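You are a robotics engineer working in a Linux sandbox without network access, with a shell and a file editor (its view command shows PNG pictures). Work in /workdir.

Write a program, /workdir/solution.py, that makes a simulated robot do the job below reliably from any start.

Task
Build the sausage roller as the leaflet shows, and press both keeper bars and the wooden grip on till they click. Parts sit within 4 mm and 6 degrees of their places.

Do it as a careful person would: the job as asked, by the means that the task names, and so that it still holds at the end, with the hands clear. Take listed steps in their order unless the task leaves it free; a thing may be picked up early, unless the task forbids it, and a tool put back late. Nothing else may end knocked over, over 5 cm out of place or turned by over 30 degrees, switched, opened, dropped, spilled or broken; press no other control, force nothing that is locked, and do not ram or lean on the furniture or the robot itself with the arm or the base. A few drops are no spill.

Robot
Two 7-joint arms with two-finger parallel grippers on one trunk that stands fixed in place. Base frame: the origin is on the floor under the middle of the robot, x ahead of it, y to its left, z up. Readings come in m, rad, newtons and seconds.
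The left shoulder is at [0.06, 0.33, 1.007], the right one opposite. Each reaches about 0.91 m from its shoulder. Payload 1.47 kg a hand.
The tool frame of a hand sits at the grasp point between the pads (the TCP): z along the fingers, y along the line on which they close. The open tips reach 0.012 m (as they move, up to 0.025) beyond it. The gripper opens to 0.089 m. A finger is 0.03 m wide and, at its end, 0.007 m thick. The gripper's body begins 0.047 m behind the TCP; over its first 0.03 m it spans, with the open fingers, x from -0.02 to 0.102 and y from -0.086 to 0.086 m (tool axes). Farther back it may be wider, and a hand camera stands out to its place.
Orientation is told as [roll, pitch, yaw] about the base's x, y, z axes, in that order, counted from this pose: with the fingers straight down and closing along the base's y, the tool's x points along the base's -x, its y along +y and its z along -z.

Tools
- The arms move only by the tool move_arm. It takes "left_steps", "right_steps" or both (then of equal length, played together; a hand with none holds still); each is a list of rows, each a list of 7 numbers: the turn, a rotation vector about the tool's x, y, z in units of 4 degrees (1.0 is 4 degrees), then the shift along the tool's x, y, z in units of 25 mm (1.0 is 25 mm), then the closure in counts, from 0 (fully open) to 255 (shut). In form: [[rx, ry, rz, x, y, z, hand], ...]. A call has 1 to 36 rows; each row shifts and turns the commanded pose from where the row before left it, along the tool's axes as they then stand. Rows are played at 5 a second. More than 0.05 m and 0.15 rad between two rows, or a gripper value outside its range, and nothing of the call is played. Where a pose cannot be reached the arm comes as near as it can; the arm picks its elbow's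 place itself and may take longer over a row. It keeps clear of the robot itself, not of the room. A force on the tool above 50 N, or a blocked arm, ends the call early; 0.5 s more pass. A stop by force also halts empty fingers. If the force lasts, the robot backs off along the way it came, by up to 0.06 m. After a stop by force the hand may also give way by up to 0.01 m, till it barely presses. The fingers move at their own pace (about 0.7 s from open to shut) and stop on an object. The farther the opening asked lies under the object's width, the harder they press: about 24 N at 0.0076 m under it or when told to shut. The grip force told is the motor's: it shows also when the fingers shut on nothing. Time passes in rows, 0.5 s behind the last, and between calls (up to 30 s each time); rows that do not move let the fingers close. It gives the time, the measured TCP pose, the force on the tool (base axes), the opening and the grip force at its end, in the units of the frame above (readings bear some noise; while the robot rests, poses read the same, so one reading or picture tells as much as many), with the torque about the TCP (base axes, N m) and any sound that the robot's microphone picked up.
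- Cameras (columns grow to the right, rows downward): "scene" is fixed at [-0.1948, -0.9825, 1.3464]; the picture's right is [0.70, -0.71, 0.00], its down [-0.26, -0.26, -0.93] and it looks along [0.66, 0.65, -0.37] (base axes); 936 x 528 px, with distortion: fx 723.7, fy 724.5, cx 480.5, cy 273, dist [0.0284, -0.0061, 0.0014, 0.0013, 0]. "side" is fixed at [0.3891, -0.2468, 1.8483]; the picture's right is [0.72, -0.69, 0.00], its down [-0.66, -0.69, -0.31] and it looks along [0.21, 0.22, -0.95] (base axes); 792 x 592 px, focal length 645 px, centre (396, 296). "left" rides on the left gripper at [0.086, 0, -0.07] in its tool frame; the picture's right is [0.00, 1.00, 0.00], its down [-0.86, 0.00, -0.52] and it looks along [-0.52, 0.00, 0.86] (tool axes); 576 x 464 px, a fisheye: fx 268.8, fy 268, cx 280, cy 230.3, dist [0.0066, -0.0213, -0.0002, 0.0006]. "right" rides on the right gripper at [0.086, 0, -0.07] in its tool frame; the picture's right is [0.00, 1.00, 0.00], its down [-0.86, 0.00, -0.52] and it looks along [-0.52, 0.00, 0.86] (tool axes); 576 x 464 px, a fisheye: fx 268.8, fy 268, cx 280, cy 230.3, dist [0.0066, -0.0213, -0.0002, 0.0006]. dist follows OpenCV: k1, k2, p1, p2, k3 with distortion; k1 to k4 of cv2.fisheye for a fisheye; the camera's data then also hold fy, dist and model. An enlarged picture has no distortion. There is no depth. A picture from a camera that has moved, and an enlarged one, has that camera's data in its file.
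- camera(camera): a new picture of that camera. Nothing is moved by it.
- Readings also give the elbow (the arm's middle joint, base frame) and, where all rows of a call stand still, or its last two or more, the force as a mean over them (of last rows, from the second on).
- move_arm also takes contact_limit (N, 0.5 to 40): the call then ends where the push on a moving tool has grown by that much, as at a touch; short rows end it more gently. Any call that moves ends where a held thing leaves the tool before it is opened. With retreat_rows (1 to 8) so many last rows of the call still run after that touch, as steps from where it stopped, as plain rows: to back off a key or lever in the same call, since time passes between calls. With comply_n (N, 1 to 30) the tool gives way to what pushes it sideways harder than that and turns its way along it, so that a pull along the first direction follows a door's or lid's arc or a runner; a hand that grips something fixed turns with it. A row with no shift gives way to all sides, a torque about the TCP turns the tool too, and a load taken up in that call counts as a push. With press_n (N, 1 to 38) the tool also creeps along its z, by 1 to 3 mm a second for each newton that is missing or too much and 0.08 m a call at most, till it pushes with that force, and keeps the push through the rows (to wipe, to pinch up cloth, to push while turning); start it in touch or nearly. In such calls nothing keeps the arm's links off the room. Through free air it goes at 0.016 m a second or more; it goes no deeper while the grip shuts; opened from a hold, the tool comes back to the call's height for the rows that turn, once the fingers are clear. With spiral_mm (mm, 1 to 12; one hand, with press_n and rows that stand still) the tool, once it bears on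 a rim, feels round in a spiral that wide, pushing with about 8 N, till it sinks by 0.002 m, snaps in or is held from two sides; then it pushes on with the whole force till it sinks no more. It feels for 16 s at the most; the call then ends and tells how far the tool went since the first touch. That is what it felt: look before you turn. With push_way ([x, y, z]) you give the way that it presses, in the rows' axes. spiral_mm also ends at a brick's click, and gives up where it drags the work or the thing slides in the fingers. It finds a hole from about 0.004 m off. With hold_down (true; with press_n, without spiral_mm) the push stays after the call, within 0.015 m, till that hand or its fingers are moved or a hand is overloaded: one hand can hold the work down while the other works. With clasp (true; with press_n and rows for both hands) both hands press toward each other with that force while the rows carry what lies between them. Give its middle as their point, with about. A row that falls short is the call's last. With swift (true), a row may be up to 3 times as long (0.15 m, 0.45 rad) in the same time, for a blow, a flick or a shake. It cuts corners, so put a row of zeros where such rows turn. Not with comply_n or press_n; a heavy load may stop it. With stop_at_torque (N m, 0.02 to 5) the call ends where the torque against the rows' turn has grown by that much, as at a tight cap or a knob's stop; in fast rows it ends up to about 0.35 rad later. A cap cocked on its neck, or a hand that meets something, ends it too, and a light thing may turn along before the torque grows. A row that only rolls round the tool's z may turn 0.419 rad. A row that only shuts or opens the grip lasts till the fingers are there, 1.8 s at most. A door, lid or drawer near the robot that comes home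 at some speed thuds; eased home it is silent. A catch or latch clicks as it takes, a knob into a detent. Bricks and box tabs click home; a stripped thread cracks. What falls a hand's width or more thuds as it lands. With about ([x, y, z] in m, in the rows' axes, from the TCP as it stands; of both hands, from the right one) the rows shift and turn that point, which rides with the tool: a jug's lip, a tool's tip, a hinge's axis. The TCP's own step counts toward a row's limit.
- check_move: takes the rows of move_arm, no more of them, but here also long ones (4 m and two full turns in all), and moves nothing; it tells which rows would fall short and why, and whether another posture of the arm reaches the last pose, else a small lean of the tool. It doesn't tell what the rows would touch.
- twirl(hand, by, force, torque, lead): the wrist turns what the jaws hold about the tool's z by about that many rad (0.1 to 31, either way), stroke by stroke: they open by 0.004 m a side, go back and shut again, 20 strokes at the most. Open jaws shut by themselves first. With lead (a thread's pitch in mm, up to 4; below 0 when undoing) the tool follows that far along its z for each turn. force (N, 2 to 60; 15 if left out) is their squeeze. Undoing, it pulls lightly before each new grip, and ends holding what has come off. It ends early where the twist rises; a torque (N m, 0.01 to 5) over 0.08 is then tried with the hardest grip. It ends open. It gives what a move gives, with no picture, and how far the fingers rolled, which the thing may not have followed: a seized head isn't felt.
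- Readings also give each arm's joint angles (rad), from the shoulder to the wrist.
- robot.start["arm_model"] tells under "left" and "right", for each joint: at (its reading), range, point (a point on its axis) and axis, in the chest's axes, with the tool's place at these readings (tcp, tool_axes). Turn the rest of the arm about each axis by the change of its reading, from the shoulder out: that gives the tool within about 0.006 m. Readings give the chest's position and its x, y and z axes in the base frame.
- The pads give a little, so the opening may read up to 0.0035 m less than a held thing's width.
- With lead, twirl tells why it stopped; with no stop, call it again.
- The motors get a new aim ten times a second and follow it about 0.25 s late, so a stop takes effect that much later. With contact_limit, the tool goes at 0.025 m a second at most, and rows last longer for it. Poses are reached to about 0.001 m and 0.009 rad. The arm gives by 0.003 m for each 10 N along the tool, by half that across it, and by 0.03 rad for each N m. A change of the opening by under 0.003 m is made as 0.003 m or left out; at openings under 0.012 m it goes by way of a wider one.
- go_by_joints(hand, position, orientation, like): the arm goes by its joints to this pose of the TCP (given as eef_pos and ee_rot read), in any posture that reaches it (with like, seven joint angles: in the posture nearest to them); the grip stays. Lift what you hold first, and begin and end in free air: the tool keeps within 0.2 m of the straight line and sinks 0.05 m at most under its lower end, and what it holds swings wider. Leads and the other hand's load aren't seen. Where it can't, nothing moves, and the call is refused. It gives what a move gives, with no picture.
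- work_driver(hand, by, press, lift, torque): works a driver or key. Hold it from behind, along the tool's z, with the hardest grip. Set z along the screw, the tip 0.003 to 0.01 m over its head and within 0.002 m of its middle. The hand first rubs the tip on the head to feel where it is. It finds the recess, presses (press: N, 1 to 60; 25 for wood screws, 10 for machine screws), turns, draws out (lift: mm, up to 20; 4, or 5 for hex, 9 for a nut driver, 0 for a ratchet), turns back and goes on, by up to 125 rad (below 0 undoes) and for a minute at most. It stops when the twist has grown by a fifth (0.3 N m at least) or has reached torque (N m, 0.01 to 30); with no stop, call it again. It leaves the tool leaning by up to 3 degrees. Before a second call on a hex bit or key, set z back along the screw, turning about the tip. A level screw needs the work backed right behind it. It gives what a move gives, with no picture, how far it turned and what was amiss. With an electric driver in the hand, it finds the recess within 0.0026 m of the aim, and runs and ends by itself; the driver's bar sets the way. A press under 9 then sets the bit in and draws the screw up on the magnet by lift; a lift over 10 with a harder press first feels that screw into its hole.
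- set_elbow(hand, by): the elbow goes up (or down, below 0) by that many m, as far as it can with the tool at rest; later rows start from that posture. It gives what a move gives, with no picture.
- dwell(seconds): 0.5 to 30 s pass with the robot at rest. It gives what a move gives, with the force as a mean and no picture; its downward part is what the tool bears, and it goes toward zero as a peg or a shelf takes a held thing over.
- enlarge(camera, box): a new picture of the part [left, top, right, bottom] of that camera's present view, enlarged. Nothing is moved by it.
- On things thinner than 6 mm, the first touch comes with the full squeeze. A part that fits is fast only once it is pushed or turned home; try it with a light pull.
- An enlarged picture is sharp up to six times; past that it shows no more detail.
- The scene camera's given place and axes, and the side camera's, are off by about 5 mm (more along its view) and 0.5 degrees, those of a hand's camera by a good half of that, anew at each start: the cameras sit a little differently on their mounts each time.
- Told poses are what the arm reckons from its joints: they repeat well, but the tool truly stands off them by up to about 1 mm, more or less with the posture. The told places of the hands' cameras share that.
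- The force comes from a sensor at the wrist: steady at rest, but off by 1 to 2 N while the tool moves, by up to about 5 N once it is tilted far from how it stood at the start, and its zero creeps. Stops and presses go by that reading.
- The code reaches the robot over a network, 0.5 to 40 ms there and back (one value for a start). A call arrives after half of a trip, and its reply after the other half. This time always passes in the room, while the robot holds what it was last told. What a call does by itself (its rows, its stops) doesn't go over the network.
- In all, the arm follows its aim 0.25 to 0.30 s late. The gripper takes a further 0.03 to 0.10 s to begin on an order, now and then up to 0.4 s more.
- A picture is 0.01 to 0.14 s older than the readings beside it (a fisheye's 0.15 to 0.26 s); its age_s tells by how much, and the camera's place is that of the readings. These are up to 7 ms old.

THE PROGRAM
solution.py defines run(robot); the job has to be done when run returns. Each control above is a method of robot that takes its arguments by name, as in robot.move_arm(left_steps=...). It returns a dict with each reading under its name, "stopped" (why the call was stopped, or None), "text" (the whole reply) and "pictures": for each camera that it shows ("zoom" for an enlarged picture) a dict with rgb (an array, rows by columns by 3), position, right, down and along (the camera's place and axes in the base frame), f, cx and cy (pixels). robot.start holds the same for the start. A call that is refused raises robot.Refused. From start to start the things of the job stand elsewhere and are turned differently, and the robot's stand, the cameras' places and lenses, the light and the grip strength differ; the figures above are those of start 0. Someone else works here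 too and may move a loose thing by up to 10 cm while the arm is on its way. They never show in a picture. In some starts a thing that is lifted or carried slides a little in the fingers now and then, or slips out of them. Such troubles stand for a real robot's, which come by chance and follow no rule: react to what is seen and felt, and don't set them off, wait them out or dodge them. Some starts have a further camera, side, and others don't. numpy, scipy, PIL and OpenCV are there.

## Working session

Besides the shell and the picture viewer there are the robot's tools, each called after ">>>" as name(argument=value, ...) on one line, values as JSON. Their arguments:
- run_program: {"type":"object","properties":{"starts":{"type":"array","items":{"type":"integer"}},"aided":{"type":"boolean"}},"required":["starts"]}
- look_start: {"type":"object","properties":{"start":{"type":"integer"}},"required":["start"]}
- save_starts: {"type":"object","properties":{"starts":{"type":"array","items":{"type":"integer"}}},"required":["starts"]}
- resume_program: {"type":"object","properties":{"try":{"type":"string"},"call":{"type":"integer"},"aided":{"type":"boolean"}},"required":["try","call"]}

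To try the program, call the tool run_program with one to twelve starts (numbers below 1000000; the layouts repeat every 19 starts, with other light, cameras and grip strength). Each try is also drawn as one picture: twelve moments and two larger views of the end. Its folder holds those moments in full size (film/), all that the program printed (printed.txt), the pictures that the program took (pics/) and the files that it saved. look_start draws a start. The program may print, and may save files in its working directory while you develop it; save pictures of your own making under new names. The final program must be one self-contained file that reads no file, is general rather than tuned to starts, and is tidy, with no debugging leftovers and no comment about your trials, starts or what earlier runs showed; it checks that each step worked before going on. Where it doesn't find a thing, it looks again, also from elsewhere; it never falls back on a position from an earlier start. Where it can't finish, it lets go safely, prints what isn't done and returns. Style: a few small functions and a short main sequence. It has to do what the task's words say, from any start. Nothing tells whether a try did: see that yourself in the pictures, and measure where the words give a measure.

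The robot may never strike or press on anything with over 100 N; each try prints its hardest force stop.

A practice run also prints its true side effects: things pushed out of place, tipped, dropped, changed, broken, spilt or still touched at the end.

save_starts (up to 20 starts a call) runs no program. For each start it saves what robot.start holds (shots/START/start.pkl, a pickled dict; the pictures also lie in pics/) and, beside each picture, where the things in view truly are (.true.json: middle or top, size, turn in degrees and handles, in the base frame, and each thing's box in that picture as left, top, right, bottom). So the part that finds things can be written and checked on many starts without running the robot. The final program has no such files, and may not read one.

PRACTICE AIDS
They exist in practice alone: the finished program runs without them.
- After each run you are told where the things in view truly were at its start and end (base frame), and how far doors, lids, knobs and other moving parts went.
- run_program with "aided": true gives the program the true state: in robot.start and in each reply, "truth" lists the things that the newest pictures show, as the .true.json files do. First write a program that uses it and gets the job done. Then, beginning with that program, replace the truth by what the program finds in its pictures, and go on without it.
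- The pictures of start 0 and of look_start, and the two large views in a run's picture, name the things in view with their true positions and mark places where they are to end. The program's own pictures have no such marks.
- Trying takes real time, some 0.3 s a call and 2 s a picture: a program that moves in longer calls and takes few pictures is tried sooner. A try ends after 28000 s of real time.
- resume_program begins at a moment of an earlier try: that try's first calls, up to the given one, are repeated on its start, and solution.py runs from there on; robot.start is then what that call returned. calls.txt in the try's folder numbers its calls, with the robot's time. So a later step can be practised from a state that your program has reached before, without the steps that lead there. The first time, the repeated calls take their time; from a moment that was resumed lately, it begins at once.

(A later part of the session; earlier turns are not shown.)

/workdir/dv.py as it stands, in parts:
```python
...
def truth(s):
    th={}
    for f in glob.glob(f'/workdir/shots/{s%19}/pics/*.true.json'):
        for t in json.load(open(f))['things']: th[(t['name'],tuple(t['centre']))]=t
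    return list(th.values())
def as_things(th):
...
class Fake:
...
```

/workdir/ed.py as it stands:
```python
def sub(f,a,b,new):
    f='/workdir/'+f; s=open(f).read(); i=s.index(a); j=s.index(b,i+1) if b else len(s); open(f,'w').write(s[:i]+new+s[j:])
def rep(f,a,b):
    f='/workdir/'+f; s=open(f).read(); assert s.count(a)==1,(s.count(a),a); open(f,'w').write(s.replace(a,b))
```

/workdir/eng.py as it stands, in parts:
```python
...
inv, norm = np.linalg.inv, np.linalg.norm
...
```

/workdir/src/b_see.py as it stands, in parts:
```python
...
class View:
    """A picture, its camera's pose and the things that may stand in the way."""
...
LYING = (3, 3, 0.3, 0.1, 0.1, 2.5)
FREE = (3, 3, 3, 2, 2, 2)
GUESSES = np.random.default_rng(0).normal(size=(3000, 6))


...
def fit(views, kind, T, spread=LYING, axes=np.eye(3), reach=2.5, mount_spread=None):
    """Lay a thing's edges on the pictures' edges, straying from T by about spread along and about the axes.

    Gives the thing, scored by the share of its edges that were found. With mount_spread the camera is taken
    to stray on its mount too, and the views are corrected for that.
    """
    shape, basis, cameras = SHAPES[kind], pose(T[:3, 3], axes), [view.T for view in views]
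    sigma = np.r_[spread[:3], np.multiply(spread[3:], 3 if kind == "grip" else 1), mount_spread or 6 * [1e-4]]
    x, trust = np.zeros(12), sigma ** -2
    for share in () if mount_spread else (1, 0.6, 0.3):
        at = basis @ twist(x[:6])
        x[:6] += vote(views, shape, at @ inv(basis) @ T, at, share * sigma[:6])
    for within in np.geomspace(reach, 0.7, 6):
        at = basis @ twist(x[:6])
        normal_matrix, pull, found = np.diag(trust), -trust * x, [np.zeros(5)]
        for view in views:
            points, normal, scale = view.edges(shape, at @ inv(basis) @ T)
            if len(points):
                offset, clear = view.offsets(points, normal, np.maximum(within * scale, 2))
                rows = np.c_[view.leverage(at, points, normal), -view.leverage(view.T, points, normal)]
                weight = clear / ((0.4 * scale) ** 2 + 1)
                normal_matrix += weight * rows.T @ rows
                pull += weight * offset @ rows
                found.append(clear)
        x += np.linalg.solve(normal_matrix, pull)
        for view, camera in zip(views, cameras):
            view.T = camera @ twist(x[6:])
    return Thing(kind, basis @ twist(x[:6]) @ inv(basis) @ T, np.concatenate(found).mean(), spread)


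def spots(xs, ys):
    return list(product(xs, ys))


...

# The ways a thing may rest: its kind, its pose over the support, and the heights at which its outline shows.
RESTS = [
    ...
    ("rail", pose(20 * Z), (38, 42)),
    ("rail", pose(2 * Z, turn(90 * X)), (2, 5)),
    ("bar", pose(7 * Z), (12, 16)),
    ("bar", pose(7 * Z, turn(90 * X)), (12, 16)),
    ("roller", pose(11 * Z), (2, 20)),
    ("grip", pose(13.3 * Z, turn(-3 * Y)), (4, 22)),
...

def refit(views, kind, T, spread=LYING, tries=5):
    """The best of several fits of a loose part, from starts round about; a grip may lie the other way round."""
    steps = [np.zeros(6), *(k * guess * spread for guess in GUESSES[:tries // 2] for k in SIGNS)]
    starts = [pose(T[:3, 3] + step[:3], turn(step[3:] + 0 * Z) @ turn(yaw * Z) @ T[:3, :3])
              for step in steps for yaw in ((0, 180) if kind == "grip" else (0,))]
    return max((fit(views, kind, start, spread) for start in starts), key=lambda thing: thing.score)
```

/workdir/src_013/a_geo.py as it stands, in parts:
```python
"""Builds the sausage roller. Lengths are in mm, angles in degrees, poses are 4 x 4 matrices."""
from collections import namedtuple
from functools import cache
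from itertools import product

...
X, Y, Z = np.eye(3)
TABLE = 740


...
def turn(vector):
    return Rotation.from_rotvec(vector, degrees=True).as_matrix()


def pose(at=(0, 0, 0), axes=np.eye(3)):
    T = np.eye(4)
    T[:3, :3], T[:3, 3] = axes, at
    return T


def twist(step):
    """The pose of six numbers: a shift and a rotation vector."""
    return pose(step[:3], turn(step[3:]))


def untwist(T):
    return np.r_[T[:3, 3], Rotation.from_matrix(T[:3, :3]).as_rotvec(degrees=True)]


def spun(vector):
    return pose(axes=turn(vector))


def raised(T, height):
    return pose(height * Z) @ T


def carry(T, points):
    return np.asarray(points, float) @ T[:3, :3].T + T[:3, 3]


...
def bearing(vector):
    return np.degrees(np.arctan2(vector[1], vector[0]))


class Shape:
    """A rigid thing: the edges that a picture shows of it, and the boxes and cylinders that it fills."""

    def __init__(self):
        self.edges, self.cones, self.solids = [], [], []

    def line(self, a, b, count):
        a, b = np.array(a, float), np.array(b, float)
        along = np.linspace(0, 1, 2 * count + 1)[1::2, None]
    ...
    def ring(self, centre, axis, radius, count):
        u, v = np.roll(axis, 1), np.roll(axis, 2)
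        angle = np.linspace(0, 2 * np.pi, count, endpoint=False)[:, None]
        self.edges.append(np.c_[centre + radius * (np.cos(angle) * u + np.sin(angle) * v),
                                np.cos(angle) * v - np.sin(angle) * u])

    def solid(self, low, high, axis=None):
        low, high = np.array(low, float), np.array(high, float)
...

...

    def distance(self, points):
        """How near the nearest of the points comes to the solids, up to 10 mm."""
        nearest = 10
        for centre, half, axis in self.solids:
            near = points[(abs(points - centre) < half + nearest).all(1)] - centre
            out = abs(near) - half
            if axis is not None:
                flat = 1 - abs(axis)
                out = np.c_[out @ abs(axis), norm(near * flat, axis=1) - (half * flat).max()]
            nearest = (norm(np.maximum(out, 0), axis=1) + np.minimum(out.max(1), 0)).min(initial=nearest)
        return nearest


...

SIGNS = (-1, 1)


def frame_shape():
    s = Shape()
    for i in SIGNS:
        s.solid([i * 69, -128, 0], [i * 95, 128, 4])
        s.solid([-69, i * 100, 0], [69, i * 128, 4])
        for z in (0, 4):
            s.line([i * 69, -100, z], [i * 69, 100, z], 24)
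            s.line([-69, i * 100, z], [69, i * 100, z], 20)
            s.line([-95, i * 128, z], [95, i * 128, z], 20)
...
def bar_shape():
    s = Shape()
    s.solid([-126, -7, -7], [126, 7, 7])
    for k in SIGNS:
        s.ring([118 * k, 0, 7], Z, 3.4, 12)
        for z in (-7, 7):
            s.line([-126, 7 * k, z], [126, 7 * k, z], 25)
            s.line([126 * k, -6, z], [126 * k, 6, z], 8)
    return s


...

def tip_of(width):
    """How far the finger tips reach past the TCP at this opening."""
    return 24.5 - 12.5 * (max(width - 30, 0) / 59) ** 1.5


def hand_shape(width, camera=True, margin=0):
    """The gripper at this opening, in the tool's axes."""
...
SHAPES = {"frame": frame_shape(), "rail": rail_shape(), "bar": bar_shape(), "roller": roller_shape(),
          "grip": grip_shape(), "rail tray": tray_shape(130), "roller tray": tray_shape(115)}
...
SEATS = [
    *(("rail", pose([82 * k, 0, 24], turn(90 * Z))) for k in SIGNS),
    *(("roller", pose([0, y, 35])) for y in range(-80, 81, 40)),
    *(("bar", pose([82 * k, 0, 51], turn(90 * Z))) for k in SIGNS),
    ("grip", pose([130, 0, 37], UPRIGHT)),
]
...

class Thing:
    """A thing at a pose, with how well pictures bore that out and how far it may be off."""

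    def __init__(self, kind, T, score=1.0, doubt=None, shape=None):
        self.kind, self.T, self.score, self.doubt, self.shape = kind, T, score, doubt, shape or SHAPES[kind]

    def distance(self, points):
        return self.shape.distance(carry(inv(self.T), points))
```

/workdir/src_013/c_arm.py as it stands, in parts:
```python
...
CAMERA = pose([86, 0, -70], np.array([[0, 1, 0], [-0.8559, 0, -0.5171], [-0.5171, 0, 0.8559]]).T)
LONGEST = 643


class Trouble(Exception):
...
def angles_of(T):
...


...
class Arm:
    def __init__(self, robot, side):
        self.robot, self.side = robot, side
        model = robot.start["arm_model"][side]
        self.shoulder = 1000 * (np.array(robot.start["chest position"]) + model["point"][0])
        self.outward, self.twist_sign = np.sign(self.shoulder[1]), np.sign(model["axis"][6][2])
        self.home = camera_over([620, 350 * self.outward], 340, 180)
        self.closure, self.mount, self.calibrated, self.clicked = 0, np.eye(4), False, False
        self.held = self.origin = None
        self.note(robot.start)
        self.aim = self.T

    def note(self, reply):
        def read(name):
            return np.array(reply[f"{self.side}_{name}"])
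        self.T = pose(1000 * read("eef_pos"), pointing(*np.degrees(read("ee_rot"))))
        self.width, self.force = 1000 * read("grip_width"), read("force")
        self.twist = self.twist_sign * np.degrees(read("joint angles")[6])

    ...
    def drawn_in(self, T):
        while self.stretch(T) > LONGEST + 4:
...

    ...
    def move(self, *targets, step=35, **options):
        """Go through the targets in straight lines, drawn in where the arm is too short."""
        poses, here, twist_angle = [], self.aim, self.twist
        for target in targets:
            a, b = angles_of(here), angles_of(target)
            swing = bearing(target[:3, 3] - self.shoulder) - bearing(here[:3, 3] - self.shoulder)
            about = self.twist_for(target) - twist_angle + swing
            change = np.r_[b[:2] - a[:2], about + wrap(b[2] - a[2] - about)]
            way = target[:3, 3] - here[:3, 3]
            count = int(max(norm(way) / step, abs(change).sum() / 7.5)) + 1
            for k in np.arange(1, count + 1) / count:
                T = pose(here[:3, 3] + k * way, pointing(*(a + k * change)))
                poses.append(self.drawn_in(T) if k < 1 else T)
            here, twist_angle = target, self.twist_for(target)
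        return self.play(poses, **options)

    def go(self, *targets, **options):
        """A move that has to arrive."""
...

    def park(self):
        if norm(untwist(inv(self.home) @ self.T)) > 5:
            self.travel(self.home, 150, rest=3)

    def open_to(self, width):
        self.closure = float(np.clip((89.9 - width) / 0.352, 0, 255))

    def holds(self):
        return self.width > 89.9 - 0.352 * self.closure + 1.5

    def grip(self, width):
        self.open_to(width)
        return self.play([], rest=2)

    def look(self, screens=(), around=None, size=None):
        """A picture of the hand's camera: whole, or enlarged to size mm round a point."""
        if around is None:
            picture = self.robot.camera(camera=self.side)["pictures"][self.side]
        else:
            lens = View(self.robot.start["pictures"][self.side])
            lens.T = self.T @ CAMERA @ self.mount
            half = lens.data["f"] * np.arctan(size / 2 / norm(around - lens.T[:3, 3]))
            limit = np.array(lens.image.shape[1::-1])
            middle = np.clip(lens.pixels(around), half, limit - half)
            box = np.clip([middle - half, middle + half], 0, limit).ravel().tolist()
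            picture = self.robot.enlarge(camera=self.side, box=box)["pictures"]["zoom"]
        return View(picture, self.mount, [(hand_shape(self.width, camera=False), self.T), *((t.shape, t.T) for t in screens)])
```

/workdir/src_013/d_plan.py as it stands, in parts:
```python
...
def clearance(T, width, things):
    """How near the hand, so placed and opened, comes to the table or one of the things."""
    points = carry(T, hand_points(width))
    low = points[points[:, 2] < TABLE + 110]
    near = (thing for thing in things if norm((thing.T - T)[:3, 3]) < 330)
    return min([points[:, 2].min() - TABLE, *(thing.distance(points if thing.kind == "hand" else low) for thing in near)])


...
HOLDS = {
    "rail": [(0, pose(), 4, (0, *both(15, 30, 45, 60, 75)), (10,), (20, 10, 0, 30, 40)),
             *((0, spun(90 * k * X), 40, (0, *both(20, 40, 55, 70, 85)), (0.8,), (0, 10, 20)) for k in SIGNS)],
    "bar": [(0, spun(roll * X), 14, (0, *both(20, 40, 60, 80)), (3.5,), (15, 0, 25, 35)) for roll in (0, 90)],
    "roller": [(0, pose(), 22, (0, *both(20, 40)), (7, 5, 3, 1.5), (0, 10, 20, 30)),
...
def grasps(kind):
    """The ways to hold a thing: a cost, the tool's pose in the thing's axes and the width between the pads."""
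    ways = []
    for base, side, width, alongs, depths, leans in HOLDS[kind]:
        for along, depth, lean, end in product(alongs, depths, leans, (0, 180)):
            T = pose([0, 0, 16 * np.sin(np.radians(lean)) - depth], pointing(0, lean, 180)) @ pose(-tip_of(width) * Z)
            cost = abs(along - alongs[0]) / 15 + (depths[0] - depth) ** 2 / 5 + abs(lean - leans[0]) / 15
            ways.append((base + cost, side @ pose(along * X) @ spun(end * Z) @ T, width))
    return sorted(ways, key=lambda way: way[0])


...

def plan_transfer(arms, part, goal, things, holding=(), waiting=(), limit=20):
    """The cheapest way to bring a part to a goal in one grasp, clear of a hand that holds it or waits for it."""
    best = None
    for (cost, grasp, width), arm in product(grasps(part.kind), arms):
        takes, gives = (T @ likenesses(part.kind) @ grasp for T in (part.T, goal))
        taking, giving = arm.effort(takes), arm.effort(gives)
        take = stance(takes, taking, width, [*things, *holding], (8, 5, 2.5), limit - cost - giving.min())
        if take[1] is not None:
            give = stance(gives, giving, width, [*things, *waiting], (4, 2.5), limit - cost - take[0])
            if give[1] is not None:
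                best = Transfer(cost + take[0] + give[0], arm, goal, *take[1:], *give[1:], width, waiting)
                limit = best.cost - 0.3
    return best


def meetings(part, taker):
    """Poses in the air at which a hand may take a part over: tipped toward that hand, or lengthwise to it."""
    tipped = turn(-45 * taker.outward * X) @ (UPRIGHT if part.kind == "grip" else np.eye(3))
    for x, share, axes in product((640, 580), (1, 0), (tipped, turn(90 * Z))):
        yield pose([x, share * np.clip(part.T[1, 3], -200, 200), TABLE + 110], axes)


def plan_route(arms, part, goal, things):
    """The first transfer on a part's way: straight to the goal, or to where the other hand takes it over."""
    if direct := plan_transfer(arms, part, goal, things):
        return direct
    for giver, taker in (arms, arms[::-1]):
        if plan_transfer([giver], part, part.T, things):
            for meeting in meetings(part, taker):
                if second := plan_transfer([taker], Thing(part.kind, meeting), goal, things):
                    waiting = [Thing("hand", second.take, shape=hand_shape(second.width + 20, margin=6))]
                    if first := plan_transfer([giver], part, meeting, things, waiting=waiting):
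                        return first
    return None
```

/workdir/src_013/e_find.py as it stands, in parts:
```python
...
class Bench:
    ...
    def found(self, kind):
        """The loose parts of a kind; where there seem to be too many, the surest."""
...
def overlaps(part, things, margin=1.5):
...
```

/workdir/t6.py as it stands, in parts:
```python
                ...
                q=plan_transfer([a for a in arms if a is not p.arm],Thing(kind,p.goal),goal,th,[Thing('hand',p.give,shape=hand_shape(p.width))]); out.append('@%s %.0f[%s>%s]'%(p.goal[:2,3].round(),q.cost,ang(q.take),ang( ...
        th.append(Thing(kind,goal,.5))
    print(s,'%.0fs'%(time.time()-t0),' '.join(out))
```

```bash
cd /workdir; cat > p.py <<'E'
from ed import *
# geometry
rep('src/a_geo.py','from collections import namedtuple\n','from collections import namedtuple\nfrom contextlib import suppress\n')
rep('src/a_geo.py','''        s.ring([118 * k, 0, 7], Z, 3.4, 12)
        for z in (-7, 7):
''','''        for z in (-7, 7):
            s.ring([118 * k, 0, z], Z, 3.4, 12)
''')
rep('src/a_geo.py','''class Shape:''','''def heading(T):
    """Level axes that head the way of this pose."""
    return turn(bearing(T[:, 0]) * Z)


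def spots(xs, ys):
    return list(product(xs, ys))


def both(*values):
    return [k * value for value in values for k in SIGNS]


class Shape:''')
rep('src/a_geo.py','''SIGNS = (-1, 1)


def frame''','''def frame''')
rep('src/a_geo.py','TABLE = 740\n','SIGNS = (-1, 1)\nTABLE = 740\n')
rep('src/a_geo.py','''def tip_of(width):''','''def box_shape(*half):
    s = Shape()
    s.solid(np.negative(half), half)
    return s


def tip_of(width):''')
sub('src/a_geo.py','class Thing:','    def distance','''class Thing:
    """A thing at a pose, with how far it may be off, and the share and number of its edge points that were seen."""

    def __init__(self, kind, T, doubt=None, score=1.0, count=0, shape=None):
        self.kind, self.T, self.doubt, self.score, self.count = kind, T, doubt, score, count
        self.shape = shape or SHAPES[kind]

    def ends(self):
        return carry(self.T, ends(self.kind))

    def core(self):
        return np.linspace(*carry(self.T, 0.9 * ends(self.kind)), 41)

''')
# seeing
sub('src/b_see.py','def spots(','# The ways a thing','')
rep('src/b_see.py','''    ("bar", pose(7 * Z, turn(90 * X)), (12, 16)),\n''','')
rep('src/b_see.py','''    ("rail", pose(2 * Z, turn(90 * X)), (2, 5)),\n''','''    ("rail", pose(2 * Z, turn(90 * X)), (2, 5)),\n    ("rail", pose(14 * Z, turn(50 * X)), (0, 30)),\n''')
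rep('src/b_see.py','FREE = (3, 3, 3, 2, 2, 2)\n','FREE = (3, 3, 3, 2, 2, 2)\nPERCHED = (3, 3, 4, 8, 4, 2)\n')
rep('src/b_see.py','''    return Thing(kind, basis @ twist(x[:6]) @ inv(basis) @ T, np.concatenate(found).mean(), spread)''','''    found = np.concatenate(found)
    return Thing(kind, basis @ twist(x[:6]) @ inv(basis) @ T, spread, found.mean(), len(found))''')
sub('src/b_see.py','def refit(',None,'''STARTS = np.array([6 * [0], 6 * [1], [1, -1, -1, 1, -1, -1], [-1, 1, -1, -1, 1, -1], [-1, -1, 1, -1, -1, 1]])


def refit(views, kind, T, spread):
    """The best of several fits from starts round about T; the thing may also lie the other way round."""
    basis = pose(T[:3, 3], heading(T))
    turned = {"grip": [spun(180 * Z)], "rail": [spun(180 * Z)], "bar": [inv(basis) @ T @ spun(90 * X) @ inv(T) @ basis]}
    starts = [basis @ twist(start * spread) @ other @ inv(basis) @ T
              for start, other in product(STARTS, [np.eye(4), *turned.get(kind, [])])]
    return max((fit(views, kind, start, spread, heading(T)) for start in starts),
               key=lambda thing: (thing.score - 0.35) * thing.count)


def locate(views, part):
    """A loose part as these views show it, whether it lies flat or on something."""
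    seen = refit(views, part.kind, part.T, part.doubt)
    perched = refit(views, part.kind, seen.T, PERCHED)
    return perched if perched.score > seen.score + 0.06 * (part.doubt == LYING) else seen


''')
# arm
rep('src/c_arm.py','        self.held = self.origin = None\n','        self.kind = self.held = self.origin = None\n')
rep('src/c_arm.py','''        self.twist = self.twist_sign * np.degrees(read("joint angles")[6])''','''        self.joints = np.degrees(read("joint angles"))''')
rep('src/c_arm.py','[], self.aim, self.twist\n','[], self.aim, self.twist_sign * self.joints[6]\n')
sub('src/c_arm.py','    def park(self):','    def open_to','''    def park(self):
        """Go home with open fingers, and unwind the shoulder there."""
        def away():
            return norm(untwist(inv(self.home) @ self.T)) > 5
        if away():
            self.go(self.drawn_in(raised(self.aim, max(TABLE + 150 - self.aim[2, 3], 0))))
            self.open_to(89.9)
            with suppress(Trouble):
                self.go(self.home, rest=3)
        if away() or abs(self.joints[2]) > 40:
            self.note(self.robot.go_by_joints(hand=self.side, position=(self.home[:3, 3] / 1000).tolist(),
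                                              orientation=np.radians(angles_of(self.home)).tolist(), like=READY))
            self.aim = self.T
            self.go(self.home, rest=3)

''')
rep('src/c_arm.py','LONGEST = 643\n','LONGEST = 643\nREADY = np.radians([0, 0, 0, 130, 0, 30, 0]).tolist()\n')
rep('src/c_arm.py','''        return View(picture, self.mount, [(hand_shape(self.width, camera=False), self.T), *((t.shape, t.T) for t in screens)])''','''        own = hand_shape(self.width, camera=False), self.T
        return View(picture, self.mount, [own, *((thing.shape, thing.T) for thing in screens)])''')
# planning
rep('src/d_plan.py','''    near = (thing for thing in things if norm((thing.T - T)[:3, 3]) < 330)
    return min([points[:, 2].min() - TABLE, *(thing.distance(points if thing.kind == "hand" else low) for thing in near)])''','''    distances = [thing.distance(points if thing.kind == "hand" else low)
                 for thing in things if norm((thing.T - T)[:3, 3]) < 330]
    return min([points[:, 2].min() - TABLE, *distances])''')
rep('src/d_plan.py','(0, *both(15, 30, 45, 60, 75)), (10,),','(0, *both(15, 30, 45, 60, 75)), (10, 6),')
rep('src/d_plan.py','(0, *both(20, 40, 60, 80)), (3.5,),','(0, *both(20, 40, 60, 80)), (3.5, 1),')
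rep('src/d_plan.py','cost = abs(along - alongs[0]) / 15 + ','cost = abs((along - alongs[0]) / 22) ** 1.6 + ')
rep('src/d_plan.py','''def plan_transfer(arms, part, goal, things, holding=(), waiting=(), limit=20):''','''def plan_transfer(arms, part, goal, things, holding=(), waiting=(), limit=20, ways=None):''')
rep('src/d_plan.py','''product(grasps(part.kind), arms):
''','''product(ways or grasps(part.kind), arms):
        if cost >= limit:
            break
''')
sub('src/d_plan.py','def plan_route(',None,'''def plan_hand_over(giver, taker, part, meeting, goal, things):
    """The giver's transfer in the cheapest pair of transfers by way of a meeting."""
    best, limit = None, 35
    if alone := plan_transfer([giver], part, meeting, things):
        for way in grasps(part.kind):
            second = plan_transfer([taker], Thing(part.kind, meeting), goal, things, ways=[way],
                                   limit=min(limit - alone.cost, 20))
            if second:
                waiting = [Thing("hand", second.take, shape=hand_shape(second.width + 20, margin=6))]
                if first := plan_transfer([giver], part, meeting, things, waiting=waiting, limit=limit - second.cost):
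                    best, limit = first, first.cost + second.cost - 1
    return best


def plan_route(arms, part, goal, things):
    """The first transfer on a part's way: straight to the goal, or to where the other hand takes it over."""
    if direct := plan_transfer(arms, part, goal, things):
        return direct
    for giver, taker in (arms, arms[::-1]):
        if plan_transfer([giver], part, part.T, things) and plan_transfer([taker], Thing(part.kind, goal), goal, things):
            for meeting in meetings(part, taker):
                if first := plan_hand_over(giver, taker, part, meeting, goal, things):
                    return first
    return None


''')
E
python p.py; sed -i 's/th.append(Thing(kind,goal,.5))/th.append(Thing(kind,goal,score=.5))/' t6.py; export OMP_NUM_THREADS=1 OPENBLAS_NUM_THREADS=1; (python t6.py 10 0 1 2 3 4 5 6 7 8 > tmp/a.txt & python t6.py 9 11 12 13 14 15 16 17 18 > tmp/b.txt; wait); cat tmp/a.txt tmp/b.txt | cut -c1-330
```

```text
10 43s ra:l12[60 w4 0,0,-177>-45,0,180] @[640. 200.] 9[-53,27,149>0,40,-98] gr:l0[10 w28 0,0,168>0,0,142]
0 9s ro:r11[0 w22 20,0,-102>0,0,-101] gr:l7[-22 w24 0,27,78>0,-15,-90] @[640. 200.] 1[0,55,-90>0,10,-156]
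1 3s roller:DRAG 30[25,0,-102] {20: 11, 30: 10, 40: 8, 50: 8, 60: 6} gr:l1[-17 w24 0,3,77>0,45,90] @[640. 200.] 5[-47,42,-166>0,20,-152]
2 2s gr:l3[-22 w24 0,3,101>0,45,90] @[640. 200.] 0[0,45,-90>0,0,-158]
3 2s gr:l1[-17 w24 0,3,117>0,45,90] @[640. 200.] 5[-47,42,-166>0,20,-156]
4 1s gr:l1[-22 w24 0,3,-132>0,45,90] @[640. 195.] 0[0,45,-90>0,0,-164]
5 2s gr:l1[-17 w24 0,3,123>0,45,90] @[640. 200.] 5[-47,42,-166>0,20,-146]
6 2s gr:l2[-17 w24 0,3,-94>0,45,90] @[640. 196.] 0[0,45,-90>0,0,-158]
7 4s gr:l7[-22 w24 5,12,145>0,-30,-90] @[640. 200.] 5[-47,42,-166>0,20,-152]
8 4s gr:l3[-22 w24 0,4,-98>0,45,90] @[640. 184.] 1[0,55,-90>0,10,-146]
9 8s gr:l7[-22 w24 0,27,96>0,-15,-90] @[640. 200.] 1[0,55,-90>0,10,-162]
11 1s gr:l1[-22 w24 0,3,-140>0,45,90] @[640. 200.] 0[0,45,-90>0,0,-158]
12 1s gr:l3[-22 w24 0,3,159>0,45,90] @[640. 177.] 0[0,45,-90>0,0,-165]
13 3s gr:l2[-17 w24 0,3,69>0,45,90] @[640. 200.] 5[-47,42,-166>0,20,-146]
14 3s gr:l5[-22 w24 0,-3,-111>0,-45,-90] @[640. 200.] 6[-18,-12,112>0,30,-142]
15 11s roller:DRAG 36[-35,0,90] {20: None, 30: None, 40: 11, 50: 11, 60: 8} gr:l3[-22 w24 0,4,-148>0,45,90] @[640. 200.] 0[0,45,-90>0,0,-159]
16 2s gr:l2[-22 w24 0,4,173>0,45,90] @[640. 151.] 0[0,45,-90>0,0,-166]
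17 1s gr:l1[-22 w24 0,3,95>0,45,90] @[640. 136.] 0[0,45,-90>0,0,-164]
18 1s gr:l1[-22 w24 0,3,164>0,45,90] @[640. 200.] 0[0,45,-90>0,0,-160]
```

```bash
cd /workdir; cat > p.py <<'E'
from ed import *
sub('src/d_plan.py','def plan_hand_over(',None,'''def plan_hand_over(giver, taker, part, goal, things):
    """The giver's transfer in a cheap pair of transfers by way of a meeting."""
    best, limit = None, 35
    for meeting in meetings(part, taker):
        alone = limit > 10 and plan_transfer([giver], part, meeting, things)
        for way in grasps(part.kind) if alone else ():
            second = plan_transfer([taker], Thing(part.kind, meeting), goal, things, ways=[way],
                                   limit=min(limit - alone.cost, 20))
            if second:
                waiting = [Thing("hand", second.take, shape=hand_shape(second.width + 20, margin=6))]
                if first := plan_transfer([giver], part, meeting, things, waiting=waiting, limit=limit - second.cost):
                    best, limit = first, first.cost + second.cost - 1
    return best


def plan_route(arms, part, goal, things):
    """The first transfer on a part's way: straight to the goal, or to where the other hand takes it over."""
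    plan = plan_transfer(arms, part, goal, things)
    for giver, taker in (arms, arms[::-1]):
        if not plan and plan_transfer([giver], part, part.T, things):
            plan = plan_hand_over(giver, taker, part, goal, things)
    return plan


''')
rep('src/d_plan.py','product((640, 580), (1, 0), (tipped, turn(90 * Z)))','product((640, 580), (1, 0), (turn(90 * Z), tipped))')
E
python p.py; export OMP_NUM_THREADS=1 OPENBLAS_NUM_THREADS=1; (python t6.py 10 0 1 > tmp/a.txt & python t6.py 9 7 14 2 > tmp/b.txt; wait); cat tmp/a.txt tmp/b.txt | cut -c1-330
cat > t15.py <<'E'
# planner on flat rails / side bars
from dv import *
def ang(T): return '%d,%d,%d'%tuple(angles_of(T).round())
for s in map(int,sys.argv[2:]):
    arms=[Arm(Fake(s),k) for k in('left','right')]; th=as_things(truth(s)); F=[t for t in th if t.kind=='frame'][0]; kind=sys.argv[1]
    th=[t for t in th if t.kind not in (kind,'grip')]
    for (x,y,yaw),seat in zip([(640,140,0),(680,130,-170),(620,0,50),(700,-20,-70)],[0,1,0,1]):
        part=Thing(kind,pose([x,y,744],turn(yaw*Z))@(pose(2*Z,turn(90*X)) if kind=='rail' else pose(7*Z,turn(90*X)))); goal=F.T@SEATS[seat+7*(kind=='bar')][1]
        if overlaps(part,th): print(s,'overlap'); continue
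        t0=time.time(); p=plan_route(arms,part,goal,th); out=['%.0fs'%(time.time()-t0)]
        if p:
            out.append('%s:%s%.0f[%d w%d %s>%s]'%(kind[:2],p.arm.side[0],p.cost,round(carry(inv(part.T)@p.take,24*Z)[0]),p.width,ang(p.take),ang(p.give)))
            if p.goal is not goal:
                q=plan_transfer([a for a in arms if a is not p.arm],Thing(kind,p.goal),goal,th,[Thing('hand',p.give,shape=hand_shape(p.width))],limit=30); out.append('@%s %.0f[%d %s>%s]'%(p.goal[:2,3].round(),q.cost,round(carry(inv(p.goal)@q.take,24*Z)[0]),ang(q.take),ang(q.give)))
        print(s,*out)
E
(python t15.py rail 0 3 > tmp/a.txt & python t15.py bar 0 3 > tmp/b.txt; wait); cat tmp/a.txt tmp/b.txt
```

```text
10 23s ra:l6[-45 w4 0,40,-177>0,40,90] @[640. 200.] 3[0,40,-90>0,40,-98] gr:l0[10 w28 0,0,168>0,0,142]
0 9s ro:r11[0 w22 20,0,-102>0,0,-101] gr:l7[-22 w24 0,27,78>0,-15,-90] @[640. 200.] 1[0,55,-90>0,10,-156]
1 3s roller:DRAG 30[25,0,-102] {20: 11, 30: 10, 40: 8, 50: 8, 60: 6} gr:l1[-17 w24 0,3,77>0,45,90] @[640. 200.] 5[-47,42,-166>0,20,-152]
9 8s gr:l7[-22 w24 0,27,96>0,-15,-90] @[640. 200.] 1[0,55,-90>0,10,-162]
7 9s gr:l7[-22 w24 5,12,145>0,-30,-90] @[640. 200.] 5[-47,42,-166>0,20,-152]
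14 3s gr:l5[-22 w24 0,-3,-111>0,-45,-90] @[640. 200.] 6[-18,-12,112>0,30,-142]
2 2s gr:l3[-22 w24 0,3,101>0,45,90] @[640. 200.] 0[0,45,-90>0,0,-158]
0 overlap
0 1s ra:l11[20 w40 0,0,-170>-45,0,0] @[580.   0.] 5[-15 -47,14,166>0,20,169]
0 1s ra:l6[20 w40 0,0,-130>45,0,180] @[640.   0.] 5[-15 -47,14,166>0,20,169]
0 15s ra:l5[0 w40 0,10,110>45,7,-173] @[640. -20.] 7[-30 -49,21,158>0,30,169]
3 2s ra:l9[20 w40 0,0,180>45,0,180] @[640. 140.] 5[-15 -47,14,166>0,20,-86]
3 1s ra:l11[20 w40 0,0,-170>-45,0,0] @[580.   0.] 6[-15 -47,14,166>0,20,-86]
3 1s ra:l6[20 w40 0,0,-130>45,0,180] @[640.   0.] 5[-15 -47,14,166>0,20,-86]
3 overlap
0 overlap
0 11s ba:l5[20 w14 0,15,-170>46,11,-169] @[640. 130.] 6[20 -46,11,169>0,15,169]
0 10s ba:l7[20 w14 0,0,-130>45,0,180] @[640.   0.] 6[-20 -46,11,169>0,15,169]
0 14s ba:l7[-40 w14 0,15,110>46,11,-169] @[640. -20.] 5[0 -46,11,169>0,15,169]
3 12s ba:l5[-20 w14 0,15,180>46,11,-169] @[640. 140.] 6[20 -46,11,169>0,15,-86]
3 38s ba:l6[0 w14 0,0,-170>45,0,180] @[640.   0.] 8[-40 -46,11,169>0,15,-86]
3 8s ba:l6[-20 w14 0,15,-130>46,11,-169] @[640.   0.] 6[20 -46,11,169>0,15,-86]
3 overlap
```

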